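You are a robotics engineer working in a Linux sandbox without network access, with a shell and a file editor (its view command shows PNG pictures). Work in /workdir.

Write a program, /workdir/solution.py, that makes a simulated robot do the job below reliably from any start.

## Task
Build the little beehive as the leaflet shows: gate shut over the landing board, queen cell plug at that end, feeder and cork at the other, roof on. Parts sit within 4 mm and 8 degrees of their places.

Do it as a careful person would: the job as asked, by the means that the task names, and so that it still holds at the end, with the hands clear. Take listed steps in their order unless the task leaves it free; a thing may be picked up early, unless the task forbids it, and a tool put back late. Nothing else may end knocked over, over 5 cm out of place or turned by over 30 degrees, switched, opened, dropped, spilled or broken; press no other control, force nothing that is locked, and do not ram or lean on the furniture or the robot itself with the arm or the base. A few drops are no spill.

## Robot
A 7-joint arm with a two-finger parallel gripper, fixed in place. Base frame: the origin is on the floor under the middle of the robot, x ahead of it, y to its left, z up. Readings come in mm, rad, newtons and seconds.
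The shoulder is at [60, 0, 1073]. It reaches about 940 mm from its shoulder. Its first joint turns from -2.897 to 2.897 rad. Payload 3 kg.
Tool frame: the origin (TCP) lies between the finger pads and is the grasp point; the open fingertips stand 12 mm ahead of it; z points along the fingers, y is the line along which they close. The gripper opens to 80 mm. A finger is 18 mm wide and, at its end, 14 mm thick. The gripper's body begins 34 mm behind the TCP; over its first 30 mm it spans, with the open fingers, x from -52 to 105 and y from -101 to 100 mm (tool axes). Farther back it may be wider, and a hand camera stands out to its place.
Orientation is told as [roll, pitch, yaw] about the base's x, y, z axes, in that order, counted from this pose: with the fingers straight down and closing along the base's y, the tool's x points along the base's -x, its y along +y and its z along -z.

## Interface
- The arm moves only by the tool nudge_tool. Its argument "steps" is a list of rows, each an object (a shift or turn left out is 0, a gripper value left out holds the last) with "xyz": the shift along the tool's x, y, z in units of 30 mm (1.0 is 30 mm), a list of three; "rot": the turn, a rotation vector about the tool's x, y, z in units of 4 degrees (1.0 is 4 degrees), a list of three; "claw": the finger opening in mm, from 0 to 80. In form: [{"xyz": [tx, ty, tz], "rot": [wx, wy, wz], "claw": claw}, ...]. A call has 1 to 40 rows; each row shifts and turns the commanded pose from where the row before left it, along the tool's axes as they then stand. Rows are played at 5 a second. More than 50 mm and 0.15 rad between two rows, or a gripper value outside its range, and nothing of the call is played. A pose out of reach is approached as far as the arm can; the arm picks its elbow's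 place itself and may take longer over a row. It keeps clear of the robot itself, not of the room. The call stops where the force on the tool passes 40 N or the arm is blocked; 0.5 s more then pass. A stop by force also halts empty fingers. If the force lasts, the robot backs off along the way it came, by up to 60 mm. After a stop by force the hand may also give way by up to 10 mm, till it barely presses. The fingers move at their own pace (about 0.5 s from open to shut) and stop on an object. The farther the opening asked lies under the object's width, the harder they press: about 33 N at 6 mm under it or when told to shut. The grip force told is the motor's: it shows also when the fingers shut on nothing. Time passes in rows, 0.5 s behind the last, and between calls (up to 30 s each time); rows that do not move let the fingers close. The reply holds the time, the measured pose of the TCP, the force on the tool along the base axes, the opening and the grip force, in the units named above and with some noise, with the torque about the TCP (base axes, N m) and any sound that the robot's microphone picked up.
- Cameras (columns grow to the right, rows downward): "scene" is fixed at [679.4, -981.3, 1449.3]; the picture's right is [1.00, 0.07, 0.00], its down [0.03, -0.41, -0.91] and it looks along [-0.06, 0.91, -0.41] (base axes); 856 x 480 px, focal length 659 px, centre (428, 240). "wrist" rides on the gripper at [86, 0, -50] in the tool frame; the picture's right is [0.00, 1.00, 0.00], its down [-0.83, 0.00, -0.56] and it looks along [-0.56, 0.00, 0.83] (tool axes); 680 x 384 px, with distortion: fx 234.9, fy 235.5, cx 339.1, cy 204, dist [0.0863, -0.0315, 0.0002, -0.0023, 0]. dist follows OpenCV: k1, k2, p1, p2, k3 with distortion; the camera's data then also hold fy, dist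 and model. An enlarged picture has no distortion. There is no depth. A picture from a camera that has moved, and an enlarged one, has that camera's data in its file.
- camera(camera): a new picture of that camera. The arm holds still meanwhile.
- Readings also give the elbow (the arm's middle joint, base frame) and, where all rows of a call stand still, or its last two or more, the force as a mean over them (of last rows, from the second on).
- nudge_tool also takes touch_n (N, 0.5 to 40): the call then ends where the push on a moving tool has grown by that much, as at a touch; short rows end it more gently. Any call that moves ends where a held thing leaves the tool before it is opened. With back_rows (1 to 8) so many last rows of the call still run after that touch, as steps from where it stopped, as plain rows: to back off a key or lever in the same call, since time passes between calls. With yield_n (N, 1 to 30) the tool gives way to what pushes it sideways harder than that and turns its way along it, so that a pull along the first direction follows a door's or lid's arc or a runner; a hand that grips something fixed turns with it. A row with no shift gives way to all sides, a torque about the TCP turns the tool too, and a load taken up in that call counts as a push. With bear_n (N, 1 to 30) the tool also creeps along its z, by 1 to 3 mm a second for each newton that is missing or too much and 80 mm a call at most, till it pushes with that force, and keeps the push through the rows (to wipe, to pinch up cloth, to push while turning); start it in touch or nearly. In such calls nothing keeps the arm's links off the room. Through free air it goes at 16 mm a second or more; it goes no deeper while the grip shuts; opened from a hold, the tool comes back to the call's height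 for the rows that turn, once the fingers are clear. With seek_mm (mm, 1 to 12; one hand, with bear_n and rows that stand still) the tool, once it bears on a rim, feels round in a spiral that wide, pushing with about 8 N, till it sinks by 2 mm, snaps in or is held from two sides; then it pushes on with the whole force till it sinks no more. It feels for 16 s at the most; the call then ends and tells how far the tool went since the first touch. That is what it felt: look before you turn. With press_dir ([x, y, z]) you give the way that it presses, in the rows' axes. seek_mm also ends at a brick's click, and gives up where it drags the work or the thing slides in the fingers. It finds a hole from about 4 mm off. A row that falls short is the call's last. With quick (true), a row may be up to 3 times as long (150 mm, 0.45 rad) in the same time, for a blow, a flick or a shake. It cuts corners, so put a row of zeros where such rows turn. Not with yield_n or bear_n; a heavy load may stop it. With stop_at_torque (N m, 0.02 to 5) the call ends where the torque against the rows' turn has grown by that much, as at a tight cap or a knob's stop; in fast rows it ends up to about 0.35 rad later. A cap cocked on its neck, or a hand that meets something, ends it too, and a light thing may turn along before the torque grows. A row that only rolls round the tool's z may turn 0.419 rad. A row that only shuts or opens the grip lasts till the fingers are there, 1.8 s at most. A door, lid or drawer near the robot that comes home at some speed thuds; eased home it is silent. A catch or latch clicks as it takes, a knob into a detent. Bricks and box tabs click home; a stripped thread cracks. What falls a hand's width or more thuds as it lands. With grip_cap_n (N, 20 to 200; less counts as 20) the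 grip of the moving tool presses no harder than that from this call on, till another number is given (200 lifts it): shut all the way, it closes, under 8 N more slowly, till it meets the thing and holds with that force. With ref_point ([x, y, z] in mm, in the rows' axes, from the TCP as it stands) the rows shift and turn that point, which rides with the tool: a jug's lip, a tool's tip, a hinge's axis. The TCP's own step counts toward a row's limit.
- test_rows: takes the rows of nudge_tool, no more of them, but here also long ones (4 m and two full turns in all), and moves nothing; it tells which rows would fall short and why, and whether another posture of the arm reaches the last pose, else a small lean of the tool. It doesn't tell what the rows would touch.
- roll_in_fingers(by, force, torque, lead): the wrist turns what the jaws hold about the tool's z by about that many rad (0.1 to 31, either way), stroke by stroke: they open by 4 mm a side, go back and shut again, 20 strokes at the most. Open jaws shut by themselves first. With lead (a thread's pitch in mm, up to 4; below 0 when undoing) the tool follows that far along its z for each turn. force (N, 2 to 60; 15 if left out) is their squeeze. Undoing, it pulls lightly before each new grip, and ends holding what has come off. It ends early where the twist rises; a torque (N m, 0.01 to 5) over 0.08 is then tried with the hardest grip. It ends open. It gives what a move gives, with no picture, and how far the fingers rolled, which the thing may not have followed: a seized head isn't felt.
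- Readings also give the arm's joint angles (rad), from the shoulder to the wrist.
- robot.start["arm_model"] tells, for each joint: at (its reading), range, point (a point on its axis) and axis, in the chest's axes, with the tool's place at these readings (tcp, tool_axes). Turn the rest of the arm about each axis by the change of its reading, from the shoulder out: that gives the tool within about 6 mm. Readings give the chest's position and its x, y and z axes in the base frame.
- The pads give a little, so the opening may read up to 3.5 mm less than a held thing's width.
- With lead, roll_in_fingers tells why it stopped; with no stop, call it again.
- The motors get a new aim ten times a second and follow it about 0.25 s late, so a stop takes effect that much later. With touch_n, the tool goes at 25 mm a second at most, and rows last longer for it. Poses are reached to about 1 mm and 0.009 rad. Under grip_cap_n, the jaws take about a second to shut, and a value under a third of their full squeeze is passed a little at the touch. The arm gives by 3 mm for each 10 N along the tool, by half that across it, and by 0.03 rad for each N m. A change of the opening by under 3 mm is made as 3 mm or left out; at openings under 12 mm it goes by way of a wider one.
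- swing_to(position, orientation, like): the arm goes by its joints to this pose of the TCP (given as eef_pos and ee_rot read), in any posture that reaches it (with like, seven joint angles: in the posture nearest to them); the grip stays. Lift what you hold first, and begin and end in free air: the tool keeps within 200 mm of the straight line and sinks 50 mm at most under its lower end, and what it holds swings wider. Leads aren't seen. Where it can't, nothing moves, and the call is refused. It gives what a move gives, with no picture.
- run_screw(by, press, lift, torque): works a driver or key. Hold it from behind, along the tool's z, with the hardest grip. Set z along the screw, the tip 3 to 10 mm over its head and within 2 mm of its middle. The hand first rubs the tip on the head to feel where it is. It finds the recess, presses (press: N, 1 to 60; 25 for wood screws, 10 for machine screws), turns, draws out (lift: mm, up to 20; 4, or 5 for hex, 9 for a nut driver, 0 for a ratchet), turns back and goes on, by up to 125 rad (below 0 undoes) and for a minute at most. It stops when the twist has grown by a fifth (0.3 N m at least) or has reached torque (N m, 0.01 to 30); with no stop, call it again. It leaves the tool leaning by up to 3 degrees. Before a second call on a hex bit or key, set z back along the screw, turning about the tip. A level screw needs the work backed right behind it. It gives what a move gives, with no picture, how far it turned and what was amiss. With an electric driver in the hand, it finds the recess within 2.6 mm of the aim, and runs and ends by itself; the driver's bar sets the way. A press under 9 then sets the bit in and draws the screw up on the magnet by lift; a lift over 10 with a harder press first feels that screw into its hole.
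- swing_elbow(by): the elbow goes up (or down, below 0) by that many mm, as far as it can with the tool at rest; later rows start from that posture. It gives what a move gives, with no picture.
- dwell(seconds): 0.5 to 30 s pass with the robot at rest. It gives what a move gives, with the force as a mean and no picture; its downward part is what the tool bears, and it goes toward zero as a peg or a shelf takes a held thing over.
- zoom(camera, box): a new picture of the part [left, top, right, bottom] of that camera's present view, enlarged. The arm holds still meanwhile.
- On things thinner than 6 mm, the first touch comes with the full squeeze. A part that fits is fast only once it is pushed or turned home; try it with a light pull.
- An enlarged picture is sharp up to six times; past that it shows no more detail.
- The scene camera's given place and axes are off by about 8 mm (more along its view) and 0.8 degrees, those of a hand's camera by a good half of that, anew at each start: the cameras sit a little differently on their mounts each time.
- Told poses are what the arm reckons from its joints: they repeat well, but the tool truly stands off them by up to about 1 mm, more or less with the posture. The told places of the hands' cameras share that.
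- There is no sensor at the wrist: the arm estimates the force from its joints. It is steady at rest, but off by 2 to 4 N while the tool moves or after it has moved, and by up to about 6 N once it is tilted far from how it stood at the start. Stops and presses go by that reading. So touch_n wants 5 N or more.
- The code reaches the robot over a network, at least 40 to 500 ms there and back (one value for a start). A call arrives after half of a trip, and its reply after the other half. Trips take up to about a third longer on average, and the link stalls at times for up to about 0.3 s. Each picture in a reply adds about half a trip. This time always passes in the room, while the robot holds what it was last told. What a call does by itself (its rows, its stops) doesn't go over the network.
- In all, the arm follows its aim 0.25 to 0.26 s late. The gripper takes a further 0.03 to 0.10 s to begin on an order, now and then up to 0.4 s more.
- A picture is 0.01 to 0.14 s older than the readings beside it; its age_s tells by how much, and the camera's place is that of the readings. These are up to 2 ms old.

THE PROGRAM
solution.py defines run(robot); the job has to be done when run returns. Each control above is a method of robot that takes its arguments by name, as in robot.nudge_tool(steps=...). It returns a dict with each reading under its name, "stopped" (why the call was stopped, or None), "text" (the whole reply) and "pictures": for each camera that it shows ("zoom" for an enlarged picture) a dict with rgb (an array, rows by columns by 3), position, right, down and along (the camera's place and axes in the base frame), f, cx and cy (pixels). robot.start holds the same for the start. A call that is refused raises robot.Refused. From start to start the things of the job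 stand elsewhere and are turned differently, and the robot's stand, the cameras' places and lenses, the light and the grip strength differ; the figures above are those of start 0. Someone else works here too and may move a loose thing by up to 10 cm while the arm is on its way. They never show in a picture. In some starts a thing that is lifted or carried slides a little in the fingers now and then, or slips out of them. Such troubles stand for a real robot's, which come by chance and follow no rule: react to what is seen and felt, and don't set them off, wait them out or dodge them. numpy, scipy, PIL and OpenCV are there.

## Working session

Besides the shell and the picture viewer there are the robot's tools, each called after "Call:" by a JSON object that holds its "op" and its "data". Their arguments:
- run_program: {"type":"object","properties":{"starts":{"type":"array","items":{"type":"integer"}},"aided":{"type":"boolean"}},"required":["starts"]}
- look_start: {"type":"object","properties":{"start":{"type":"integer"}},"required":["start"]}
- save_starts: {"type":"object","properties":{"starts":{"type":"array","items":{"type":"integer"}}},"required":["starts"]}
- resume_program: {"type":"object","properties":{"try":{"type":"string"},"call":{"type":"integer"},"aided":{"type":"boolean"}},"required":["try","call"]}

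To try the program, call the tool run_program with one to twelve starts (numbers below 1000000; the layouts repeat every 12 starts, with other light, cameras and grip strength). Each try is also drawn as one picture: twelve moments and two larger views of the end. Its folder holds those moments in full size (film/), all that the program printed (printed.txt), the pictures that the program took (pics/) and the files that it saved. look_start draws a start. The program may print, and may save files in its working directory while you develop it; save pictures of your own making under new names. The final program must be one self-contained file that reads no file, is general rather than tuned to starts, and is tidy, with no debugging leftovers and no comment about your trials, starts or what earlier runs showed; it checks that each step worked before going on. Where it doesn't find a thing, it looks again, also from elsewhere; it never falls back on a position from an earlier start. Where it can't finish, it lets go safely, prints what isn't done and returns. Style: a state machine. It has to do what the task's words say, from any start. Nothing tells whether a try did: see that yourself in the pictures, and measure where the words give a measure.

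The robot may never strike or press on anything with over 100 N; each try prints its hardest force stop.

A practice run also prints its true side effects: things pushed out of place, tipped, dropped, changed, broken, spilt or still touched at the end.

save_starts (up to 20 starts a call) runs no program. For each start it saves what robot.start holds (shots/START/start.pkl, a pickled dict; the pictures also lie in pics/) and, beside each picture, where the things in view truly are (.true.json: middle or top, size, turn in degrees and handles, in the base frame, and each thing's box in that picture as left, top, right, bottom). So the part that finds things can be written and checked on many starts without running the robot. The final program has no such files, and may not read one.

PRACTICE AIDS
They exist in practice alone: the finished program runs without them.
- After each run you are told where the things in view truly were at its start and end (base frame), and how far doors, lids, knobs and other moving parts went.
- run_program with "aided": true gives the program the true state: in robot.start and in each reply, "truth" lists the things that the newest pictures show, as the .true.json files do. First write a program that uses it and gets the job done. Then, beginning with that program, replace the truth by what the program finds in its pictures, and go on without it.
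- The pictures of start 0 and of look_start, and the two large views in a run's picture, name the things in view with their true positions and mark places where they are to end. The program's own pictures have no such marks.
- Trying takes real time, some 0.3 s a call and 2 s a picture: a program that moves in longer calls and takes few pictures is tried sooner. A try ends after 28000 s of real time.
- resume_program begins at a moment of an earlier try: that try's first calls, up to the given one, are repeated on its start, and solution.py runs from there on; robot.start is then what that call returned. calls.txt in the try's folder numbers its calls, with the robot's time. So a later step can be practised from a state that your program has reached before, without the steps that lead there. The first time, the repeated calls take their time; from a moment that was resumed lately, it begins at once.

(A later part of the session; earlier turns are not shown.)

```bash
cd /workdir; cat src/70_plan.py dev/devtail.py
```

```text
# ---------------------------------------------------------------- grips and places


@dataclasses.dataclass(eq=False)
class Hold:
    """A way to grip a part: the tool's pose in the part's frame, before and after the fingers shut."""
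    pose: np.ndarray
    width: float
    opening: float
    cost: float = 0.0
    approach: np.ndarray = None

    def __post_init__(self):
        if self.approach is None:
            self.approach = self.pose


def pinches(point, width, opening, yaws=(0, 180), tilt=0, cost=0.0):
    """Grips from above that close along y, or along x for a yaw of 90; the hand leans by the tilt."""
    lean = turn("z", yaws[0]) @ turn("y", tilt) @ turn("z", -yaws[0])
    return [Hold(shift(*point) @ lean @ turn("z", yaw) @ DOWN, width, opening, cost) for yaw in yaws]


def top_holds(top, depth, width, opening, tilts=(0, -15, 15, -30, 30), offsets=(0,)):
    """Grips on the top edge of an upright part, whose lowest corner is the depth below it."""
    holds = []
    for tilt, offset in itertools.product(tilts, offsets):
        drop = FINGERTIP * np.cos(np.radians(tilt)) + 9 * abs(np.sin(np.radians(tilt)))
        holds += pinches((offset, 0, top - depth + drop), width, opening, tilt=tilt, cost=abs(tilt) / 8 + abs(offset) / 12)
    return holds


def tipping_holds():
    """Grips for a feeder beyond upright reach: the far finger tips it into the leaning hand."""
    holds = []
    for hold, side, (tip, lean) in itertools.product(top_holds(83.8, 22, 20, 80, (0, -15, 15), (0, -30, 30)), SIGNS,
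                                                     ((8, 10), (13, 18), (14, 23), (14, 28))):
        tipped = shift(y=9.7 * side) @ turn("x", -tip * side) @ shift(y=-9.7 * side) @ shift(*hold.pose[:3, 3])
        approach = tipped @ turn("x", (tip - lean) * side) @ shift(*-hold.pose[:3, 3]) @ hold.pose
        holds.append(Hold(hold.pose, 20, 80, hold.cost + 4 + lean / 4, approach))
    return holds


ACROSS, ALL_ROUND = (90, 270), tuple(range(0, 360, 30))
HOLDS = {
    "side": top_holds(99.8, 14, 11, 30),
    "entrance": top_holds(127.9, 28, 11, 30),
    "blue": top_holds(127.9, 28, 11, 30),
    "gate": (pinches((0, -13.2, 88), 16, 34, ACROSS) + pinches((0, -13.2, 89), 16, 34, ACROSS, 9, 2)
             + [hold for tilt in (32, 39, 46, 53, 60) for hold in pinches((0, 2, 68), 36, 54, ACROSS, tilt)]
             + [hold for tilt in (-45, -55) for hold in pinches((0, -19.5, 79), 16, 34, ACROSS, tilt, 3)]),
    "frame": top_holds(83.8, 12, 14, 30),
    "feeder": top_holds(83.8, 13, 20, 40, offsets=(0, -25, 25)) + tipping_holds(),
    "cover": top_holds(15.8, 10.8, 57, 75, (0, -15, 15)),
    "plug": (pinches((0, 0, 14.5), 20, 34, ALL_ROUND)
             + [hold for tilt in (45, 50) for hold in pinches((0, 6.6, 9), 20, 34, ACROSS, tilt)]
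             + [Hold(turn("x", -90) @ hold.pose, 20, 34, 3) for hold in pinches((0, -8, 4.5), 20, 34, ACROSS)]),
    "cork": pinches((0, 0, 14.5), 21, 35, ALL_ROUND),
    "roof": top_holds(52, 20.5, 16, 40, (0, -12, 12)),
}
SYMMETRY = {"entrance": (0,), "gate": (0,), "plug": ALL_ROUND, "cork": ALL_ROUND}


@dataclasses.dataclass(eq=False)
class Berth:
    """Where a part is let go: a pose on its anchor, or in the room if there is none.

    The part is lined up by sight at each of the stops, which are heights over that pose, to within the
    tolerance.  It then goes down until it rests, or is let go there in the air if it is to drop.
    """
    anchor: Body
    place: np.ndarray
    stops: tuple
    tolerance: float = 0.3
    drop: bool = False
    opening: float = 10.0
    room: float = 1.5
    force: float = 6.0

    @property
    def pose(self):
        return self.anchor.pose @ self.place if self.anchor else self.place

    def turns(self, yaws):
        return [dataclasses.replace(self, place=self.place @ turn("z", yaw)) for yaw in yaws]


def standoff(tool, distance=70):
    """A pose on the hand's way down to the tool pose."""
    return shift(*distance * unit(UP - tool[:3, 2])) @ tool


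class Planner:
    """Chooses grips that suit both where a part is and where it is to go."""

    def __init__(self, scene):
        self.scene, self.arm = scene, scene.arm

    def strain(self, tool):
        """How awkward the pose is for the arm; infinite if it is out of reach."""
        spare, roll = self.arm.stretch(tool)
        if spare < 4 or roll < 4 or tool[2, 2] > -0.4:
            return np.inf
        return 12 / spare + 15 / roll + (angle_between(tool[:3, 2], -UP) / 45) ** 2

    def pick_cost(self, part, pose, hold):
        tool = pose @ hold.approach
        cost = self.strain(tool) + hold.cost
        if cost == np.inf or self.strain(standoff(tool)) == np.inf:
            return np.inf
        hand = hand_shape(round(hold.opening))
        if apply(tool, hand.points)[:, 2].min() < self.scene.table + 0.8:
            return np.inf
        room = 25
        for distance in (0, 15, 40, 70):
            room = self.scene.room_for(hand, standoff(tool, distance), [part], room)
            if room < 1.5 or separation(hand, standoff(tool, distance), part.shape, pose, 2) < 1:
                return np.inf
        return cost + 8 / room if self.scene.room_for_forearm(tool, [part]) > 5 else np.inf

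    def place_cost(self, part, berth, hold):
        tool = berth.pose @ hold.pose
        cost = self.strain(tool) + self.strain(raised(tool, berth.stops[0]))
        if cost == np.inf:
            return np.inf
        hand = hand_shape(round(hold.width + berth.opening))
        if apply(tool, hand.points)[:, 2].min() < self.scene.table + 0.8:
            return np.inf
        room = self.scene.room_for(hand, tool, [part])
        if room < berth.room or self.scene.room_for_forearm(tool, [part]) < 5:
            return np.inf
        return cost + 8 / max(room, 1) + self.blindness(berth, tool)

    def blindness(self, berth, tool):
        """A price for lining up where the camera can hardly see the anchor."""
        if berth.anchor is None:
            return 0.0
        eye = (raised(tool, berth.stops[-1]) @ self.scene.camera.seat)[:3, 3]
        mouth = berth.pose[:3, 3] + berth.stops[-1] * UP
        hidden = berth.anchor.shape.hides(apply(inv(berth.anchor.pose), [mouth]), apply(inv(berth.anchor.pose), eye))
        return 6.0 * hidden[0]

    def playable(self, pick, place):
        """Whether the robot itself agrees that it can make the moves."""
        way = [self.arm.aim]
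        for tool in (pick, place):
            high = self.arm.within_reach(raised(tool, 120), 6)
            way += self.arm.arc(way[-1], high) + [tool, high]
        return self.arm.can_follow(way[1:])

    def stages(self, part):
        """Free places on the table where the part can be set down to be gripped anew."""
        stance = shift(*-apply(STANCES[part.kind], part.shape.middle)[:2]) @ STANCES[part.kind]
        near = (self.arm.aim @ part.pose if part.held else part.pose)[:3, 3]
        for spot in self.scene.free_spots(near, 26)[:14]:
            for yaw in range(0, 360, 30):
                pose = shift(*spot) @ turn("z", yaw) @ stance
                if self.arm.polar(pose)[1] < 760 and self.scene.room_for(part.shape, pose, [part], 16) > 15:
                    yield Berth(None, pose, (25,), tolerance=1.5, opening=14, room=4, force=5)

    def direct(self, part, picks, berths):
        """The ways from the picks straight to the berths, the best first."""
        ways = [(cost + self.place_cost(part, berth, hold), hold, berth) for hold, cost in picks for berth in berths]
        return sorted((way for way in ways if way[0] < np.inf), key=lambda way: way[0])

    def staged(self, part, picks, berths):
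        """The ways from the picks to stages from where the berths can be served, the best first."""
        onward = {}
        for cost, hold, _ in self.direct(part, [(hold, 0) for hold in HOLDS[part.kind] if hold.approach is hold.pose], berths):
            onward.setdefault(hold, cost)
        ways = []
        for stage in self.stages(part):
            rest = min([cost + self.pick_cost(part, stage.pose, hold) for hold, cost in onward.items()] + [np.inf])
            if rest < np.inf:
                ways += [(cost + rest, hold, stage) for cost, hold, _ in self.direct(part, picks[:6], [stage])[:1]]
            if len(ways) >= 12:
                break
        return sorted(ways, key=lambda way: way[0])

    def route(self, part, berths, may_stage=True):
        """The grip and the berth or stage for the part's next move, or None."""
        picks = [(hold, self.pick_cost(part, part.pose, hold)) for hold in HOLDS[part.kind]]
        picks = sorted((pick for pick in picks if pick[1] < np.inf), key=lambda pick: pick[1])
        upright = [pick for pick in picks if pick[0].approach is pick[0].pose]
        for choose, among in ((self.direct, upright), (self.staged, picks))[:1 + may_stage]:
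            for _, hold, berth in choose(part, among, berths)[:6] if among else ():
                if self.playable(part.pose @ hold.approach, berth.pose @ hold.pose):
                    return hold, berth
        return None

    def reroute(self, part, width, berths):
        """The berth or stage that suits the grip that the held part now has, or None."""
        picks = [(Hold(inv(part.pose), width, width), 0)]
        ways = self.direct(part, picks, berths) or self.staged(part, picks, berths)
        return ways[0][2] if ways else None
# ---- dev instrumentation
import pickle as _pk, time as _time, os as _os
from PIL import Image as _Im
_LOG=open('log.txt','w');_T0=_time.time();_N=[0]
np.set_printoptions(precision=2,suppress=True,linewidth=200)
def log(*a):
    print('[%d %ds]'%(_N[0],_time.time()-_T0),*a,file=_LOG,flush=True)
class _Spy:
    def __init__(s,r): s.r=r;s.start=r.start;s.Refused=r.Refused;s.truth=r.start.get('truth')
    def __getattr__(s,n):
        f=getattr(s.r,n)
        def g(**k):
            _N[0]+=1;rep=f(**k)
            if rep.get('truth'): s.truth=rep['truth']
            if rep.get('stopped'): log('  stop:',rep['stopped'],np.round(rep['ft_force'],1))
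            return rep
        return g
def six(T):
    u=untwist(T);return np.r_[u[:3],np.degrees(u[3:])]
def overlay(view,bodies,name,k=2):
    im=cv2.resize(np.clip(view.image,0,255).astype('u1'),None,fx=k,fy=k,interpolation=cv2.INTER_CUBIC)
    for b in bodies:
        if b.kind in('rack',): continue
        for u in Outline(b,view,bodies).spots(): cv2.circle(im,(int((u[0]+.5)*k),int((u[1]+.5)*k)),1,(255,0,255) if b.held else (0,255,255),-1)
    _Im.fromarray(im).save('v%03d_%s.jpg'%(_N[0],name),quality=88)
def checkpoint(b):
    sc=b.scene;c=sc.camera;ix=sc.bodies.index
    _pk.dump(dict(bodies=[(x.kind,x.pose,[ix(r) for r in x.riders]) for x in sc.bodies],built={k:ix(v) for k,v in b.built.items()},table=sc.table,bearing=sc.bearing,outposts=sc.outposts,
        error=c.error,seat=c.seat,tone=c.table_tone,lens={k:(v if k!='rgb' else np.zeros(v.shape,'u1')) for k,v in c.lens.items()},shoulder=b.arm.shoulder),open('ck%d.pkl'%(_N[0]+_BASE[0]),'wb'))
    log('CHECKPOINT',_N[0]+_BASE[0],len(b.built),'table %.1f'%sc.table)
_BASE=[0]
def restore(robot,path):
    d=_pk.load(open(path,'rb'));_BASE[0]=int(path.split('ck')[-1][:-4])
    rep=robot.dwell(seconds=.5);st=dict(robot.start);st.update(rep)
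    st['pictures']=dict(wrist=d['lens'],scene=dict(position=[0,0,2000.],along=[.1,0,-1.]));st['arm_model']=dict(point=[d['shoulder']-st['chest position']]);robot.start=st
    b=Builder(robot);sc=b.scene;c=sc.camera
    sc.bodies=[Body(k,p) for k,p,_ in d['bodies']]
    for x,(_,_,r) in zip(sc.bodies,d['bodies']): x.riders=[sc.bodies[i] for i in r]
    b.built={k:sc.bodies[i] for k,i in d['built'].items()};sc.table=d['table'];sc.bearing=d['bearing'];sc.outposts=d['outposts']
    c.error,c.seat,c.table_tone=d['error'],d['seat'],d['tone'];c.seats=[0]*20
    return b
def run(robot):
    robot=_Spy(robot)
    global MOST_SETBACKS
    MOST_SETBACKS=DEV.get('setbacks',MOST_SETBACKS)
    if DEV.get('steps'): del STEPS[DEV['steps']:]
    if DEV.get('ck'): b=restore(robot,DEV['ck']);b.run(b.choose)
    else: Builder(robot).run()
```

```bash
cd /workdir; cat src/80_build.py
```

```text
# ---------------------------------------------------------------- the leaflet's steps


@dataclasses.dataclass
class Step:
    """A part and its place: on the hive, between its side walls, or on an earlier step's part."""
    name: str
    kind: str
    on: str
    place: np.ndarray
    berth: dict
    aside: tuple = (0, 0)


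WALL = dict(stops=(148, 132))
HUNG = dict(stops=(110, 15), opening=3.6, room=-1.0, force=5)
PEG = dict(stops=(50, 14), tolerance=0.25, force=8)
STEPS = [
    Step("first side wall", "side", "hive", shift(66, 0, FLOOR_TOP) @ turn("z", 90), WALL),
    Step("second side wall", "side", "hive", shift(-66, 0, FLOOR_TOP) @ turn("z", 90), WALL),
    Step("entrance wall", "entrance", "hive", shift(0, -74, FLOOR_TOP), WALL),
    Step("blue wall", "blue", "hive", shift(0, 74, FLOOR_TOP), WALL),
    Step("gate", "gate", "entrance wall", shift(y=-8.65), dict(stops=(125, 51), drop=True), (0, 9)),
    Step("first frame", "frame", "walls", shift(0, -45, 38), dict(stops=(100, 8), tolerance=0.6, opening=5, force=5), (11, 10)),
    Step("second frame", "frame", "walls", shift(0, -15, 38), HUNG),
    Step("third frame", "frame", "walls", shift(0, 15, 38), HUNG),
    Step("feeder", "feeder", "walls", shift(0, 45, 38), dict(stops=(95, 8), tolerance=0.5, opening=5, drop=True), (-10, 16)),
    Step("first cover", "cover", "walls", shift(0, -29.9, 116), dict(stops=(55, 8), opening=5, drop=True), (15, 4.5)),
    Step("second cover", "cover", "walls", shift(0, 29.3, 116), dict(stops=(45, 6), opening=5, drop=True), (-8.5, 16.5)),
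    Step("queen cell plug", "plug", "first cover", shift(z=16), PEG),
    Step("cork", "cork", "second cover", shift(z=16), PEG),
    Step("roof", "roof", "hive", shift(z=128), dict(stops=(50,), tolerance=1.0)),
]

IN_HAND = spread(2.5, 0.35, 2.5, 0.35, 2.5, 0.35)
SLID_IN_HAND = spread(8, 0.5, 8, 0.5, 10, 0.5)
SEARCH_PATTERN = [(0, 0), (0, 0), (0.7, 0), (-0.7, 0), (0, 0.7), (0, -0.7), (0, 0), (1.2, 1.2), (-1.2, -1.2), (1.2, -1.2), (-1.2, 1.2)]
MOST_SETBACKS = 8


def misplacement(body, pose, goal):
    """How far the body's middle is from where the goal has it, and by how many degrees it is turned."""
    offset = apply(inv(goal) @ pose, body.shape.middle) - body.shape.middle
    if SYMMETRY.get(body.kind) is ALL_ROUND:
        return offset, angle_between(pose[:3, 2], goal[:3, 2])
    return offset, min(apart(pose, goal @ turn("z", yaw))[1] for yaw in SYMMETRY.get(body.kind, (0, 180)))


class Builder:
    """The state machine.  Each state is a method that returns the next one."""

    def __init__(self, robot):
        self.scene = Scene(robot)
        self.arm, self.planner = self.scene.arm, Planner(self.scene)
        self.built = {}
        self.step = self.part = self.hold = self.berth = None
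        self.setbacks = self.moves = 0

    def run(self, state=None):
        state = state or self.survey
        while state:
            try:
                log("STATE", state.__name__, self.step and self.step.name)
                state = state()
            except (Setback, self.arm.robot.Refused) as trouble:
                log("SETBACK", trouble)
                self.setbacks += 1
                self.trouble = str(trouble)
                state = None if state == self.give_up else self.recover if self.setbacks <= MOST_SETBACKS else self.give_up

    # -- where things belong

    @property
    def hive(self):
        return self.scene.one("hive")

    def seat(self, step):
        """The body that the step's part goes onto, and the part's pose in that body's frame."""
        if step.on == "walls":
            first, second = (apply(inv(self.hive.pose) @ self.built[name].pose, 95 * UP)
                             for name in ("first side wall", "second side wall"))
            return self.hive, shift(*(first + second)[:2] / 2) @ turn("z", heading(first - second)) @ step.place
        return self.built.get(step.on, self.hive), step.place

    def berths(self):
        """Where the part is to be let go next: a gate that does not stand yet goes into its stand."""
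        step, part = self.step, self.part
        anchor, place = self.seat(step)
        upright = (part.pose[2, 2] > 0.9) if not part.held else (abs(part.pose[2, 2]) > 0.93)
        if part.kind == "gate" and not upright:
            return Berth(self.scene.one("stand"), np.eye(4), (42, 25)).turns((0, 180))
        if part.kind == "plug" and not upright:
            return Berth(anchor, raised(place, 8), (45, 25), 0.35, drop=True).turns(ALL_ROUND)
        return Berth(anchor, place @ shift(0, *step.aside), **step.berth).turns(SYMMETRY.get(part.kind, (0, 180)))

    # -- states

    def survey(self):
        self.scene.survey()
        return self.choose

    def choose(self):
        """Takes the leaflet's next step and the nearest loose part for it."""
        checkpoint(self)
        self.step = next((step for step in STEPS if step.name not in self.built), None)
        self.part, self.setbacks, self.moves = None, 0, 0
        return self.locate if self.step else self.finish

    def locate(self):
        """Makes sure that a part for the step is known; one that may lie in many ways gets a close look."""
        scene, kind = self.scene, self.step.kind
        if self.part is None:
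            loose = [body for body in scene.every(kind) if body not in self.built.values()]
            if not loose:
                self.arm.fingers(80)
                scene.take_stock(scene.sweep(-8 if self.setbacks % 2 else 8))
                raise Setback(f"the {self.step.name} was not in sight")
            self.part = min(loose, key=lambda body: np.linalg.norm(body.middle - self.arm.shoulder))
        if kind in ("gate", "plug"):
            self.arm.fingers(80)
            views = scene.views_of(self.part, (-45, 45), 200, 35)
            self.sight(self.part, views, spread(3, 3, 2, 3, 3, 3))
            for body in scene.besides(*self.built.values(), self.part, self.hive):
                if body.kind == "cover" and False:
                    pass
            if kind == "gate" and self.part.pose[2, 2] < 0.9 and not scene.one("stand"):
                self.find_stand(views)
        return self.plan

    def find_stand(self, views):
        chart = Chart(views, self.scene.bodies, self.part.middle, 130, self.scene.table)
        self.scene.bodies += [body for merit, body in search("stand", chart, self.scene.bodies) if merit > 0.45]
        if not self.scene.one("stand"):
            raise Setback("the gate's stand is not in sight")

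    def plan(self):
        self.moves += 1
        if self.moves > 12:
            raise Setback(f"the {self.step.name} does not get to its place")
        route = self.planner.route(self.part, self.berths(), self.part.kind != "roof")
        if route:
            self.hold, self.berth = route
            log("  route hold", six(self.hold.approach), "tool polar", self.arm.polar(self.part.pose @ self.hold.approach),
                "berth", self.berth.anchor and self.berth.anchor.kind, self.arm.polar(self.berth.pose @ self.hold.pose))
            return self.grasp
        if self.part.kind in ("roof", "cover"):
            return self.drag
        raise Setback(f"there is no grip on the {self.step.name}")

    def sight(self, body, views, doubt):
        """Fits a resting body to new pictures."""
        before = body.pose
        fit(body, views, self.scene.bodies, doubt)
        merit = merit_of(body, views, self.scene.bodies)
        log("  sight", body.kind, round(merit, 2), six(inv(before) @ body.pose))
        overlay(views[-1], self.scene.bodies, "sight_" + body.kind)
        if merit < FOUND:
            body.put(before)
            raise Setback(f"the {body.kind} is not where it was")

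    def grasp(self):
        """Looks at the part once more from just above it, grips it and lifts it."""
        scene, arm, part, hold = self.scene, self.arm, self.part, self.hold
        arm.fingers(hold.opening)
        scene.travel(standoff(part.pose @ hold.approach))
        for _ in range(3):
            before = part.pose
            self.sight(part, [scene.shoot(part)], spread(3, 3, 0.4, *[min(LEANS.get(part.kind, 0.1), 0.7)] * 2, 3))
            if max(apart(before, part.pose)) < 3:
                break
            if self.planner.pick_cost(part, part.pose, hold) == np.inf:
                return self.plan
            arm.go(standoff(part.pose @ hold.approach), rest=1)
        tool = part.pose @ hold.approach
        arm.go(standoff(tool, 28))
        if not arm.feel(tool, 8, 25):
            arm.move(standoff(tool))
            raise Setback(f"the fingers met something at the {self.step.name}")
        arm.fingers(0)
        log("  gap", arm.gap)
        if not -4.5 < arm.gap - hold.width < 2:
            arm.fingers(hold.opening)
            arm.move(standoff(tool))
            raise Setback(f"the fingers missed the {self.step.name}")
        self.hive.riders = [body for body in self.hive.riders if body is not part]
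        part.pose, part.held = inv(hold.pose), True
        arm.go(raised(tool, 35), speed=60)
        return self.carry

    def still_held(self):
        if self.arm.gap < self.hold.width - 6:
            self.part.pose, self.part.held = self.arm.pose @ self.part.pose, False
            raise Setback(f"the {self.step.name} slipped out of the fingers")

    def tool_for(self, height, offset=(0, 0)):
        return shift(*offset, height) @ self.berth.pose @ inv(self.part.pose)

    def carry(self):
        self.still_held()
        self.scene.travel(self.tool_for(self.berth.stops[0]))
        return self.insert

    def line_up(self, height, offset):
        """Brings the held part over its berth, by pictures that show both."""
        scene, part, berth = self.scene, self.part, self.berth
        for _ in range(6):
            self.arm.go(self.tool_for(height, offset), speed=90, rest=1)
            self.still_held()
            if part.kind == "roof":
                return
            mouth = Body(part.kind, raised(berth.pose, berth.stops[-1] - 10))
            view = scene.shoot(part, mouth, margin=30)
            before = part.pose
            fit(part, [view], scene.bodies, IN_HAND)
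            merit = merit_of(part, [view], scene.bodies)
            if merit < FOUND:
                part.pose = before
                fit(part, [view], scene.bodies, SLID_IN_HAND)
                log("  slid?", round(merit, 2), round(merit_of(part, [view], scene.bodies), 2))
            moved, seen = np.zeros(6), 0
            if berth.anchor:
                start = berth.anchor.pose
                seen = fit(berth.anchor, [view], scene.bodies, on_table(1.5, 0.7))
                moved = six(inv(start) @ berth.anchor.pose)
            error = inv(self.tool_for(height, offset) @ part.pose) @ view.tool @ part.pose
            points = part.shape.points[part.shape.points[:, 2] < part.shape.low[2] + 5] if berth.anchor else part.shape.points
            miss = abs(apply(error, points) - points)[:, :2].max()
            log("  line", height, "miss %.2f" % miss, six(error), "merit %.2f" % merit, "grip", six(part.pose @ self.hold.pose), "anchor %.2f" % seen, moved[[0, 1, 5]])
            overlay(view, scene.bodies, "line_" + part.kind)
            if miss < (berth.tolerance if height == berth.stops[-1] else 2):
                return

    def insert(self):
        """Lines the part up and feels its way down; where it catches, tries again a little to the side."""
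        arm, berth = self.arm, self.berth
        for height in berth.stops[:-1]:
            self.line_up(height, (0, 0))
        for offset in SEARCH_PATTERN:
            self.line_up(berth.stops[-1], offset)
            start = arm.aim
            end = raised(start, self.tool_for(0 if berth.drop else -3)[2, 3] - start[2, 3])
            for force in (berth.force, berth.force + 5):
                arm.feel(end, force, 25)
                self.still_held()
                height = arm.pose[2, 3] - self.tool_for(0)[2, 3]
                log("  down", offset, "height %.1f" % height, arm.force)
                if height < 2.5:
                    return self.release
                if height > berth.stops[-1] - 8:
                    break
            arm.go(start, speed=60)
        raise Setback(f"the {self.step.name} does not go in")

    def release(self):
        arm, part, berth = self.arm, self.part, self.berth
        arm.fingers(self.hold.width + berth.opening)
        part.pose, part.held = berth.pose, False
        arm.go(raised(arm.aim, 25), speed=50)
        arm.go(self.arm.within_reach(raised(arm.aim, 45), 4), rest=1)
        if berth.anchor is None or berth.anchor.kind in ("stand", "block"):
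            return self.locate
        return self.check

    def measure(self):
        """Looks at the part on the hive from two sides; tells how far it is from its place."""
        scene, part, hive = self.scene, self.part, self.hive
        self.arm.fingers(80)
        roll = self.arm.polar(self.arm.aim)[5]
        rolls = (np.clip(roll, -80, 170), np.clip(roll, -80, 170) + (75 if roll < 45 else -75))
        views = []
        for roll in rolls:
            scene.travel(scene.viewpoint(part.middle, roll, 220, 8))
            views.append(scene.shoot(part, hive if part.shape.radius > 40 else part, margin=10 if part.shape.radius > 40 else 60))
        anchor, place = self.seat(self.step)
        guesses = [part.pose, anchor.pose @ place, anchor.pose @ place @ shift(0, self.step.aside[0], min(self.step.aside[1], 10))]
        if part.kind == "cover":
            guesses.append(anchor.pose @ place @ shift(0, self.step.aside[0] + 28, 8) @ turn("x", -16) @ shift(0, -28, -8))
        part.pose = guesses[1]
        before = hive.pose
        seen = fit(hive, views, scene.bodies, on_table(2, 1))
        results = []
        for guess in guesses:
            part.pose = hive.pose @ inv(before) @ guess
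            fit(part, views, scene.bodies, spread(1.5, 1.5, 2, 2, 2, 1.5))
            results.append((merit_of(part, views, scene.bodies), part.pose))
        merit, part.pose = max(results, key=lambda result: result[0])
        anchor, place = self.seat(self.step)
        offset, angle = misplacement(part, part.pose, anchor.pose @ place)
        log("  measure hive %.2f" % seen, six(inv(before) @ hive.pose)[[0, 1, 5]], np.round([m for m, _ in results], 2), offset, round(angle, 1))
        for k, view in enumerate(views):
            overlay(view, scene.bodies, "check%d_%s" % (k, part.kind))
        if merit < 0.5:
            raise Setback(f"the {self.step.name} is not at its place")
        return offset, angle

    def check(self):
        """Accepts the step, or chooses how to set the part right."""
        offset, angle = self.measure()
        if np.linalg.norm(offset) < 2.6 and angle < 4:
            self.built[self.step.name] = self.part
            self.hive.riders.append(self.part)
            return self.choose
        self.moves += 1
        if self.moves > 12:
            raise Setback(f"the {self.step.name} does not get to its place")
        if self.step.on == "walls" and np.linalg.norm(offset) < 30:
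            return self.shove
        if np.linalg.norm(offset[:2]) < 2 and offset[2] < 14 and angle < 5:
            return self.press
        return self.locate

    def shove(self):
        """Pushes a part along the side walls, with the sides of the open fingers, until it is home."""
        scene, arm, part = self.scene, self.arm, self.part
        anchor, place = self.seat(self.step)
        goal = anchor.pose @ place
        points = apply(inv(goal) @ part.pose, part.shape.cloud)
        way = -np.sign(apply(inv(goal) @ part.pose, part.shape.middle)[1])
        tips = (135.5 if self.step.name == "second cover" else 126) - place[2, 3]
        points = points[(points[:, 2] > tips) & (abs(points[:, 0]) < 45)]
        if not len(points):
            return self.locate
        start = (points[:, 1] * way).min() - 13
        end = (apply(np.eye(4), part.shape.points)[:, 1] * way).min() - 9 + 0.7
        tools = [[goal @ shift(0, y * way, tips + FINGERTIP) @ turn("z", yaw) @ DOWN for y in (start, end, end - 4)] for yaw in ACROSS]
        start, end, back = min(tools, key=lambda poses: self.planner.strain(poses[0]))
        arm.fingers(44)
        scene.travel(raised(start, 50))
        scene.shoot(part)
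        arm.go(raised(start, 22))
        if arm.feel(start, 6, 25):
            arm.feel(end, 10, 12)
            log("  shoved", arm.force, six(inv(end) @ arm.pose))
            arm.move(back, speed=30)
        arm.go(raised(arm.aim, 60))
        return self.check

    def press(self):
        """Presses a part home with the shut fingers."""
        scene, arm, part = self.scene, self.arm, self.part
        point = apply(part.pose, [0, -11 if part.kind == "gate" else 0, part.shape.high[2]])
        yaws = ACROSS if part.kind == "gate" else ALL_ROUND
        tools = [shift(*point + FINGERTIP * UP) @ turn("z", heading(self.hive.pose[:3, 0]) + yaw) @ DOWN for yaw in yaws]
        tool = min(tools, key=lambda pose: self.planner.strain(pose) - scene.room_for(hand_shape(0), raised(pose, -8), [part]) / 5)
        arm.fingers(0)
        scene.travel(raised(tool, 45))
        arm.go(raised(tool, 6))
        arm.feel(raised(tool, -22), 20, 15)
        log("  pressed", arm.force, six(inv(tool) @ arm.pose))
        arm.go(raised(tool, 60))
        return self.check

    def drag(self):
        """Draws a flat part that lies beyond the reach of a grip nearer, with the fingertips on its top."""
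        scene, arm, part = self.scene, self.arm, self.part
        inward = unit((arm.shoulder - part.middle) * (1, 1, 0))
        top = part.shape.solids[0].top if part.kind == "roof" else part.shape.high[2]
        strokes = []
        for swerve in (0, -20, 20, -40, 40, -60, 60):
            way = turn("z", swerve)[:3, :3] @ inward
            length = 0
            while length < 80 and scene.room_for(part.shape, shift(*way * (length + 10)) @ part.pose, [part]) > 12:
                length += 10
            strokes.append((length * (way @ inward), length, way))
        _, length, way = max(strokes, key=lambda stroke: stroke[0])
        if length < 20:
            raise Setback(f"the {self.step.name} is out of reach")
        edge = (part.shape.high[:2] / abs(part.pose[:3, :2].T @ way + 1e-9)).min()
        for lean, inset in itertools.product(range(0, 60, 5), (55, 40, 25)):
            point = part.pose[:3, 3] + way * max(edge - inset, 0) + (top + 15) * UP
            tool = shift(*point) @ turn("z", heading(-inward)) @ turn("y", -lean) @ DOWN
            if arm.stretch(tool)[0] > 6 and (inset == 55 or lean >= 25):
                break
        length = min(length, inset * 1.6)
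        arm.fingers(0)
        scene.travel(raised(tool, 60))
        self.sight(part, [scene.shoot(part)], on_table(3, 3))
        arm.go(raised(tool, 8))
        arm.feel(raised(tool, -8), 5, 15)
        down = (inv(arm.aim)[:3, :3] @ -UP).tolist()
        arm.follow([arm.aim] * 5 + divide(arm.aim, [shift(*way * length) @ arm.aim], 6), bear_n=15, press_dir=down)
        arm.aim = arm.pose
        arm.go(raised(arm.aim, 70))
        part.pose = shift(*way * length * 0.7) @ part.pose
        arm.fingers(80)
        self.sight(part, scene.views_of(part, (0,), 260, 40), on_table(10, 5))
        return self.plan

    def recover(self):
        """Gets the hand clear and finds the part anew."""
        scene, arm, part = self.scene, self.arm, self.part
        if scene.load:
            self.still_held()
            arm.move(scene.lifted(arm.aim, CRUISE), speed=60)
            self.berth = self.planner.reroute(part, self.hold.width, self.berths())
            if not self.berth:
                raise Setback(f"there is no place to set the {self.step.name} down")
            return self.carry
        arm.move(arm.within_reach(scene.lifted(arm.aim, CRUISE), 4), speed=100)
        if not self.step:
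            return self.survey
        if part:
            scene.refind(part)
            log("  refound", part.middle, part.pose[:3, 2])
        return self.locate

    def finish(self):
        self.arm.move(self.arm.within_reach(self.scene.lifted(self.arm.aim, CRUISE + 80)))
        print("The hive is built.")

    def give_up(self):
        print("Not done:", ", ".join(step.name for step in STEPS if step.name not in self.built), "-", self.trouble)


def run(robot):
    Builder(robot).run()
```

```bash
cd /workdir; cat src/40_vision.py src/50_search.py
```

```text
# ---------------------------------------------------------------- pictures

PIXEL_CENTRE = 0.5


def camera_pose(picture):
    left, _, right = np.linalg.svd(np.c_[picture["right"], picture["down"], picture["along"]])
    pose = shift(*picture["position"])
    pose[:3, :3] = left @ right
    return pose


class Camera:
    """The wrist camera: where it is told to sit on the tool, and how it truly stands off that."""

    def __init__(self, robot, arm):
        self.robot, self.arm = robot, arm
        self.lens = robot.start["pictures"]["wrist"]
        self.size = np.array(self.lens["rgb"].shape[1::-1], float)
        self.seat = inv(arm.pose) @ camera_pose(self.lens)
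        self.seats = [untwist(self.seat)]
        self.error = np.eye(4)
        self.table_tone = np.zeros(3)

    def shoot(self, points=None):
        """An enlarged picture round the points, or of nearly all that is in view."""
        low, high = np.array([70.0, 20.0]), self.size - (70, 56)
        if points is not None:
            local = apply(inv(self.arm.aim @ self.seat @ self.error), points)
            spots = local[:, :2] / np.maximum(local[:, 2:], 10) * self.lens["f"] + (self.lens["cx"], self.lens["cy"])
            low, high = (np.clip(corner, (70, 5), self.size - (70, 40)) for corner in (spots.min(0), spots.max(0)))
        half = self.size / 2 * np.clip(((high - low) / self.size).max() * 1.08, 0.25, 0.9)
        middle = np.clip((low + high) / 2, half + 0.5, self.size - half - 0.5)
        reply = self.robot.zoom(camera="wrist", box=np.r_[middle - half, middle + half].tolist())
        view = View(reply["pictures"]["zoom"], self, self.arm.gap)
        if len(self.seats) < 14:
            self.seats.append(untwist(inv(self.arm.pose) @ view.told))
            self.seat = twist(np.mean(self.seats, axis=0))
        self.arm.aim = view.tool
        return view


class View:
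    """One picture with its camera."""

    def __init__(self, picture, camera, gap):
        self.camera, self.hand = camera, blind_shape(round(gap))
        self.told = camera_pose(picture)
        self.focal = picture["f"]
        self.centre = np.array([picture["cx"], picture["cy"]]) - PIXEL_CENTRE
        self.image = cv2.GaussianBlur(picture["rgb"].astype(np.float32), (0, 0), 0.7)
        self.size = np.array(self.image.shape[1::-1])
        self.paintings = {}

    def tones(self):
        """The picture's tones, about as sharp as a chart can hold."""
        return tone(cv2.GaussianBlur(self.image, (0, 0), self.focal / 500))

    def mask(self, bodies):
        """One where the picture shows neither the fingers nor the bodies, else zero."""
        mask = np.ones(self.image.shape[:2], np.float32)
        for shape, pose in [(self.hand, self.tool)] + [(body.shape, body.pose_in(self)) for body in bodies]:
            for solid in shape.solids:
                corners = apply(pose, [(x, y, z) for x, y in solid.outline for z in (solid.bottom, solid.top)])
                if apply(inv(self.pose), corners)[:, 2].min() > 5:
                    cv2.fillConvexPoly(mask, cv2.convexHull(self.project(corners)[0].astype(np.int32)), 0)
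        return mask

    def painted(self, paint):
        if paint not in self.paintings:
            self.paintings[paint] = likeness(self.tones - np.float32(self.camera.table_tone), paint)
        return self.paintings[paint]

    @property
    def pose(self):
        return self.told @ self.camera.error

    @property
    def tool(self):
        return self.told @ inv(self.camera.seat)

    def project(self, points):
        """The points' pixels, and whether they lie in the picture."""
        local = apply(inv(self.pose), points)
        spots = local[..., :2] / np.maximum(local[..., 2:], 1) * self.focal + self.centre
        return spots, (local[..., 2] > 15) & (spots > 3).all(-1) & (spots < self.size - 4).all(-1)

    def shows(self, points, bodies):
        """Which points lie in the picture and are hidden neither by the hand nor by the bodies."""
        seen = self.project(points)[1]
        for shape, pose in [(self.hand, self.tool)] + [(body.shape, body.pose_in(self)) for body in bodies]:
            if seen.any():
                back = inv(pose)
                seen[seen] = ~shape.hides(apply(back, points[seen]), apply(back, self.pose[:3, 3]))
        return seen

    def sample(self, spots):
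        spots = np.asarray(spots, np.float32)
        return cv2.remap(self.image, spots[..., 0], spots[..., 1], cv2.INTER_CUBIC, borderMode=cv2.BORDER_REPLICATE)


class Body:
    """A thing in the room.  While it is held, its pose is told in the tool frame."""

    def __init__(self, kind, pose):
        self.kind, self.shape, self.pose = kind, SHAPES[kind], pose
        self.held = False
        self.riders = []

    @property
    def middle(self):
        return apply(self.pose, self.shape.middle)

    @property
    def pivot(self):
        return shift() if self.held else shift(*self.middle)

    def base_in(self, view):
        return view.tool if self.held else np.eye(4)

    def pose_in(self, view):
        return self.base_in(view) @ self.pose

    def put(self, pose):
        """Gives the body a new pose and takes along what is built onto it."""
        change = pose @ inv(self.pose)
        for body in [self, *self.riders]:
            body.pose = change @ body.pose

    def adjust(self, six):
        self.put(self.pivot @ twist(six) @ inv(self.pivot) @ self.pose)

# ---------------------------------------------------------------- fitting models to pictures

PROFILE_STEP = 0.5


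def spread(x, y, z, about_x, about_y, about_z):
    """How unsure a pose is, in mm and degrees."""
    return np.r_[x, y, z, np.radians([about_x, about_y, about_z])]


def on_table(distance, angle):
    return spread(distance, distance, 0.2, 0.02, 0.02, angle)


class Outline:
    """The edges that a body should show in a view, and the contrast that is found across them."""

    def __init__(self, body, view, others):
        self.body, self.view = body, view
        pose = body.pose_in(view)
        seen = body.shape.facing(apply(inv(pose), view.pose[:3, 3]))
        seen[seen] = view.shows(apply(pose, body.shape.points[seen]), {body, *others})
        self.points, self.tangents = body.shape.points[seen], body.shape.tangents[seen]
        spots, ahead = self.spots(), self.spots(0.5)
        clear = np.linalg.norm(ahead - spots, axis=1) > 0.12 * view.focal / self.local()[:, 2]
        self.points, self.tangents = self.points[clear], self.tangents[clear]

    def local(self):
        return apply(inv(self.view.pose) @ self.body.pose_in(self.view), self.points)

    def spots(self, along=0.0):
        return self.view.project(apply(self.body.pose_in(self.view), self.points + along * self.tangents))[0]

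    def scan(self, reach):
        """Reads the picture across every edge point, so many pixels to both sides."""
        self.start = self.spots()
        along = unit(self.spots(0.5) - self.start)
        self.across = np.c_[-along[:, 1], along[:, 0]]
        steps = np.arange(-np.ceil(reach) - 1, np.ceil(reach) + 1.1, PROFILE_STEP)
        line = self.start[:, None] + steps[:, None] * self.across[:, None]
        left, middle, right = (self.view.sample(line + side * along[:, None]) for side in (-1.2, 0, 1.2))
        mean = (left + middle + right) / 3
        self.steps = steps[1:-1]
        self.slope = np.linalg.norm(mean[:, 2:] - mean[:, :-2], axis=2)
        skew = np.linalg.norm(left - right, axis=2)[:, 1:-1] / 2.4
        contrast = np.maximum(self.slope - 1.2 * skew, 0) / (mean[:, 1:-1].mean(2) + 40)
        peaks = (self.slope >= np.roll(self.slope, 1, 1)) & (self.slope > np.roll(self.slope, -1, 1))
        peaks[:, [0, -1]] = False
        self.strength = np.where(peaks, contrast ** 2 / (contrast ** 2 + 0.035 ** 2), 0).astype(np.float32)

    def offsets(self, width):
        """How far across each point the likeliest edge lies, and how much it counts."""
        now = ((self.spots() - self.start) * self.across).sum(1)
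        merit = self.strength * np.exp(-0.5 * ((self.steps - now[:, None]) / width) ** 2)
        rows, best = np.arange(len(now)), np.clip(merit.argmax(1), 1, len(self.steps) - 2)
        before, peak, after = (self.slope[rows, best + k] for k in (-1, 0, 1))
        fine = np.clip((before - after) / np.minimum(before - 2 * peak + after, -1e-6), -1, 1) * PROFILE_STEP / 2
        return self.steps[best] + fine - now, self.strength[rows, best]

    def rates(self, mover):
        """How the points move across their edges with the mover's pose and with the camera's."""
        local = self.local()
        pull = np.c_[self.across, -(self.across * local[:, :2]).sum(1) / local[:, 2]] * self.view.focal / local[:, 2:]
        to_pivot = inv(mover.base_in(self.view) @ mover.pivot) @ self.view.pose
        turned = pull @ to_pivot[:3, :3].T
        return np.c_[turned, np.cross(apply(to_pivot, local), turned)], -np.c_[pull, np.cross(local, pull)]


def outlines_of(body, views, others):
    group = [body, *body.riders]
    lines = [Outline(member, view, [*others, *group]) for member in group for view in views]
    return [line for line in lines if len(line.points) >= 8]


def feel_out(body, views, others, doubt):
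    """Tries many poses round the body's present one and moves it to the one with most edges."""
    lines = outlines_of(body, views, others)
    if not lines:
        return
    for line in lines:
        line.scan(1)
    rates = np.vstack([line.rates(body)[0] for line in lines]) * doubt
    reach = np.clip(2.5 * np.quantile(np.linalg.norm(rates, axis=1), 0.9), 4, 70)
    for line in lines:
        line.scan(reach)
    random = np.random.default_rng(0)
    picks = random.permutation(len(rates))[:350]
    strength, rates = np.vstack([line.strength for line in lines])[picks], rates[picks].astype(np.float32)
    strength[:, [0, -1]] = 0
    tries, width = np.vstack([np.zeros(6), random.normal(size=(4000, 6))]), 0.3
    for _ in range(6):
        blur = max(0.8, width * reach / 8) / PROFILE_STEP
        soft = cv2.GaussianBlur(strength, (0, 1), blur) * blur * np.sqrt(2 * np.pi)
        columns = (tries.astype(np.float32) @ rates.T / PROFILE_STEP + soft.shape[1] / 2).astype(int)
        found = np.minimum(soft, 1)[np.arange(len(rates)), np.clip(columns, 0, soft.shape[1] - 1)]
        best = tries[np.argsort(0.004 * (tries ** 2).sum(1) - found.mean(1))[:40]]
        tries, width = np.vstack([best, np.repeat(best, 25, 0) + width * random.normal(size=(1000, 6))]), width * 0.6
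    body.adjust(best[0] * doubt)


def settle(doubts, views, others, camera_doubt=None):
    """Least squares on the nearest edges for the poses of the bodies and, if asked, for the camera's seat."""
    bodies, camera = list(doubts), views[0].camera
    scales = np.concatenate(list(doubts.values()) + [np.zeros(6) if camera_doubt is None else camera_doubt])
    total = np.zeros(len(scales))
    for widths in ((2.0, 1.5, 1.2), (1.0, 0.8, 0.8)):
        lines = [(body, line) for body in bodies for line in outlines_of(body, views, [*others, *bodies])]
        for _, line in lines:
            line.scan(3 * widths[0])
        for width in widths:
            matrix, vector = np.eye(len(scales)), -total
            for body, line in lines:
                offsets, weights = line.offsets(width)
                weights = weights / (1 + (offsets / (0.6 * width)) ** 2) * 2
                first = 6 * bodies.index(body)
                rates = np.zeros((len(offsets), len(scales)))
                rates[:, first:first + 6], rates[:, -6:] = line.rates(body)
                rates *= scales
                matrix, vector = matrix + rates.T @ (rates * weights[:, None]), vector + rates.T @ (offsets * weights)
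            step = np.linalg.solve(matrix, vector)
            total = total + step
            for body, six in zip(bodies, (step * scales).reshape(-1, 6)):
                body.adjust(six)
            camera.error = camera.error @ twist((step * scales)[-6:])


def edge_share(body, views, others):
    """The share of the body's edges that the pictures have where they should be."""
    found = []
    for line in outlines_of(body, views, others):
        line.scan(3)
        offsets, weights = line.offsets(1.0)
        found.append(weights * np.exp(-0.5 * (offsets / 0.9) ** 2))
    return float(np.concatenate(found).mean()) if found else 0.0


def fit(body, views, others, doubt):
    """Moves the body to where the pictures show it; tells how well it fits there."""
    feel_out(body, views, others, doubt)
    settle({body: doubt}, views, others)
    return edge_share(body, views, others)

# ---------------------------------------------------------------- searching the table

CELL, LAYER = 2.5, 6.0

# Tones of upward faces relative to the table's (redness, yellowness, brightness) and how much they vary.
PAINTS = {
    "table": ((0.0, 0.0, -0.1), (0.08, 0.12, 0.35)),
    "pine": ((-0.10, -0.01, 0.44), (0.05, 0.07, 0.25)),
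    "oak": ((0.01, 0.14, 0.26), (0.05, 0.08, 0.2)),
    "teak": ((0.08, 0.04, -0.21), (0.08, 0.1, 0.3)),
    "cork": ((-0.05, 0.03, 0.47), (0.05, 0.07, 0.25)),
    "metal": ((-0.22, -0.29, 0.45), (0.09, 0.11, 0.7)),
    "green": ((-0.66, -0.17, 0.02), (0.17, 0.15, 0.6)),
    "blue": ((-0.66, -0.68, 0.07), (0.17, 0.17, 0.6)),
    "red": ((0.56, -0.14, -0.32), (0.2, 0.15, 0.6)),
    "rust": ((0.42, -0.08, -0.3), (0.2, 0.15, 0.6)),
    "yellow": ((-0.06, 0.72, 0.25), (0.1, 0.25, 0.6)),
    "wax": ((-0.1, 0.45, 0.3), (0.1, 0.2, 0.5)),
}


def tone(rgb):
    """Redness and yellowness, largely free of shading, and brightness."""
    red, green, blue = np.moveaxis(np.log(np.maximum(rgb, 0) + 4), -1, 0)
    light = (red + green + blue) / 3
    return np.stack([red - green + 0.15 * light, green - blue + 0.15 * light, light], -1)


def likeness(tones, paint):
    middle, width = np.float32(PAINTS[paint])
    return np.exp(-0.5 * (((tones - middle) / width) ** 2).sum(-1))


def paint_share(body, views, others):
    """How much of the body's skin has the right colour in the pictures."""
    found = []
    for view in views:
        pose = body.pose_in(view)
        points, normals = apply(pose, body.shape.skin), body.shape.normals @ pose[:3, :3].T
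        seen = (unit(view.pose[:3, 3] - points) * normals).sum(1) > 0.25
        seen[seen] = view.shows(points[seen], {body, *others})
        if seen.any():
            tones = tone(view.sample(view.project(points[seen])[0][None])[0]) - view.camera.table_tone
            tones[:, 2] += 0.5 * (1 - normals[seen, 2])
            found += [likeness(tones[body.shape.paints[seen] == paint], paint) for paint in set(body.shape.paints)]
    return float(np.concatenate(found).mean()) if found else 0.0


@functools.lru_cache(None)
def stencil(kind, way):
    """What shows of a resting thing from straight above: its edges, its skin and the table round it."""
    shape, rest = SHAPES[kind], RESTS[kind][way]
    eye = apply(inv(rest), 5000 * UP)
    edges = shape.facing(eye) & ~shape.hides(shape.points, eye) & (abs(shape.tangents @ rest[2, :3]) < 0.95)
    skin = (shape.normals @ rest[2, :3] > 0.4) & ~shape.hides(shape.skin, eye)
    picks = []
    for shown, points, count in ((edges, shape.points, 56), (skin, shape.skin, 32)):
        shown = np.flatnonzero(shown & (apply(rest, points)[:, 2] < POST_TOP + 5))
        picks.append(np.random.default_rng(0).permutation(shown)[:count])
    centre = shift(*-apply(rest, shape.middle)[:2]) @ rest
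    low, high = apply(centre, shape.points).min(0)[:2] - 9, apply(centre, shape.points).max(0)[:2] + 9
    ring = [(*low + (high - low) * np.array(share) / 4, 0) for share in itertools.product(range(5), repeat=2)
            if {0, 4} & set(share)]
    return (centre, apply(centre, shape.points[picks[0]]), shape.tangents[picks[0]] @ rest[:3, :3].T,
            np.vstack([apply(centre, shape.skin[picks[1]]), ring]), [*shape.paints[picks[1]], *["table"] * len(ring)])


class Chart:
    """What several views show on level planes over a square of the table, but for the known bodies."""

    def __init__(self, views, known, middle, half, table):
        self.views, self.table = views, table
        self.masks = [cv2.erode(view.mask(known), np.ones((5, 5))) for view in views]
        self.corner, self.count = np.array(middle[:2]) - half, int(2 * half / CELL)
        self.layers, self.maps = {}, {}

    def warp(self, view, image, height):
        plane = inv(view.pose) @ shift(*self.corner, self.table + height)
        lens = np.array([[view.focal, 0, view.centre[0]], [0, view.focal, view.centre[1]], [0, 0, 1]])
        matrix = lens @ (plane[:3, [0, 1, 3]] * (CELL, CELL, 1))
        return cv2.warpPerspective(image, matrix, (self.count, self.count), flags=cv2.INTER_LINEAR | cv2.WARP_INVERSE_MAP)

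    def mean(self, level, draw):
        """The mean over the views of what draw makes of each."""
        if level not in self.layers:
            masks = [self.warp(view, mask, level * LAYER) > 0.99 for view, mask in zip(self.views, self.masks)]
            self.layers[level] = masks, np.sum(masks, axis=0, dtype=np.float32) + 0.7
        masks, count = self.layers[level]
        return sum(draw(view) * mask for view, mask in zip(self.views, masks)) / count

    def painted(self, level, paint):
        if (level, paint) not in self.maps:
            self.maps[level, paint] = self.mean(level, lambda view: self.warp(view, view.painted(paint), level * LAYER))
        return self.maps[level, paint]

    def edges(self, level):
        """The strength of edges, as two maps for the cosine and the sine of twice their normal's heading."""
        def draw(view):
            flat = self.warp(view, view.tones, level * LAYER)
            dx, dy = (cv2.Sobel(flat, -1, *order, scale=0.125) for order in ((1, 0), (0, 1)))
            xx, yy, xy = (cv2.transform(a * b, np.ones((1, 3))) for a, b in ((dx, dx), (dy, dy), (dx, dy)))
            return np.array([xx - yy, 2 * xy]) / (xx + yy + 0.05 ** 2)

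        if (level, "edges") not in self.maps:
            self.maps[level, "edges"] = [cv2.GaussianBlur(part, (0, 0), 0.8) for part in self.mean(level, draw)]
        return self.maps[level, "edges"]

    def add(self, total, image, offset, weight):
        x, y = np.round(offset[:2] / CELL).astype(int)
        if max(abs(x), abs(y)) < self.count:
            rows, columns = (slice(max(0, -k), self.count - max(0, k)) for k in (y, x))
            total[rows, columns] += np.float32(weight) * image[rows.start + y:rows.stop + y, columns.start + x:columns.stop + x]

    def candidates(self, kind, way, count):
        """The likeliest poses of a thing that rests in this way."""
        centre, edges, tangents, skin, paints = stencil(kind, way)
        best, best_yaw = np.full((2, self.count, self.count), -9, np.float32)
        steps = int(np.clip(np.linalg.norm(edges[:, :2], axis=1).max() * 0.8, 24, 90))
        for yaw in np.arange(steps) * 360 / steps:
            total = np.zeros_like(best)
            for point, tangent in zip(apply(turn("z", yaw), edges), tangents):
                double = np.radians(2 * (heading(tangent) + yaw + 90))
                for image, weight in zip(self.edges(round(point[2] / LAYER)), (np.cos(double), np.sin(double))):
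                    self.add(total, image, point, weight / len(edges))
            for point, paint in zip(apply(turn("z", yaw), skin), paints):
                self.add(total, self.painted(round(point[2] / LAYER), paint), point, 1.2 / len(skin))
            best_yaw[total > best], best = yaw, np.maximum(best, total)
        for _ in range(count):
            y, x = np.unravel_index(best.argmax(), best.shape)
            yield best[y, x], shift(*self.corner + np.array([x, y]) * CELL, self.table) @ turn("z", best_yaw[y, x]) @ centre
            cv2.circle(best, (int(x), int(y)), 8, -9, -1)


def merit_of(body, views, others):
    """How well edges and colours bear the body's pose out: about 1 if they do, under 0.5 if not."""
    others = [other for other in others if other is not body and other not in body.riders]
    shown = max([view.shows(apply(body.pose_in(view), body.shape.points), others).mean() for view in views] + [0])
    return (edge_share(body, views, others) + 0.5 * paint_share(body, views, others)) * min(1, shown / 0.35)


def best_views(body, views, others, count):
    """The views that show most of the body."""
    points = apply(body.pose, body.shape.points[::5])
    worth = [view.shows(points, others).mean() * view.focal / np.linalg.norm(view.pose[:3, 3] - body.middle)
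             for view in views]
    return [views[k] for k in np.argsort(worth)[::-1][:count] if worth[k] > 0.1 * max(worth)]


def search(kind, chart, others, count=1):
    """The things of this kind that fit the chart's views best, each with its merit."""
    tried = []
    for way in range(len(RESTS[kind])):
        for _, pose in chart.candidates(kind, way, count + 2):
            for flip in (0, 180) if kind in ("gate", "plug") else (0,):
                body = Body(kind, pose)
                body.adjust([0, 0, 0, 0, 0, np.radians(flip)])
                views = best_views(body, chart.views, others, 4)
                fit(body, views, others, spread(4, 4, 1.5, *[LEANS.get(kind, 0.1)] * 2, 4))
                tried.append((merit_of(body, views, others), body))
    found = []
    for merit, body in sorted(tried, key=lambda pair: -pair[0]):
        if all(np.linalg.norm(body.middle - other.middle) > 40 for _, other in found):
            found.append((merit, body))
    return found[:count]


def face_rails(wall, views, others):
    """Turns the entrance wall's model round if the rails show on its plain face."""
    spots = np.array([(22 * a, -5.6, z) for a in SIGNS for z in (30, 37, 44, 51)])
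    yellow = []
    for side in SIGNS:
        points, found = apply(wall.pose, spots * (1, side, 1)), [0.35]
        plain = Body("blue", wall.pose)
        for view in views:
            seen = view.shows(points, [plain, *(body for body in others if body is not wall)])
            if seen.any():
                tones = tone(view.sample(view.project(points[seen])[0][None])[0]) - view.camera.table_tone
                found += list(tones[:, 1])
        yellow.append(np.mean(found))
    if yellow[0] > yellow[1]:
        wall.pose = wall.pose @ turn("z", 180)
```

```bash
cd /workdir; ls runs/014_start27 runs/014_start27/*/ | head -60
```

```text
runs/014_start27:
calls.txt
film
film.png
log.txt
pics
printed.txt
solution.py

runs/014_start27/film/:
00_0s.png
01_0s.png
02_5s.png
03_5s.png
04_10s.png
05_10s.png
06_20s.png
07_20s.png
08_25s.png
09_25s.png
10_29s.png
11_29s.png

runs/014_start27/pics/:
000_scene.json
000_scene.png
000_wrist.json
000_wrist.png
003_zoom.json
003_zoom.png
006_zoom.json
006_zoom.png
008_zoom.json
008_zoom.png
011_zoom.json
011_zoom.png
017_zoom.json
017_zoom.png
019_zoom.json
019_zoom.png
022_zoom.json
022_zoom.png
024_zoom.json
024_zoom.png
```

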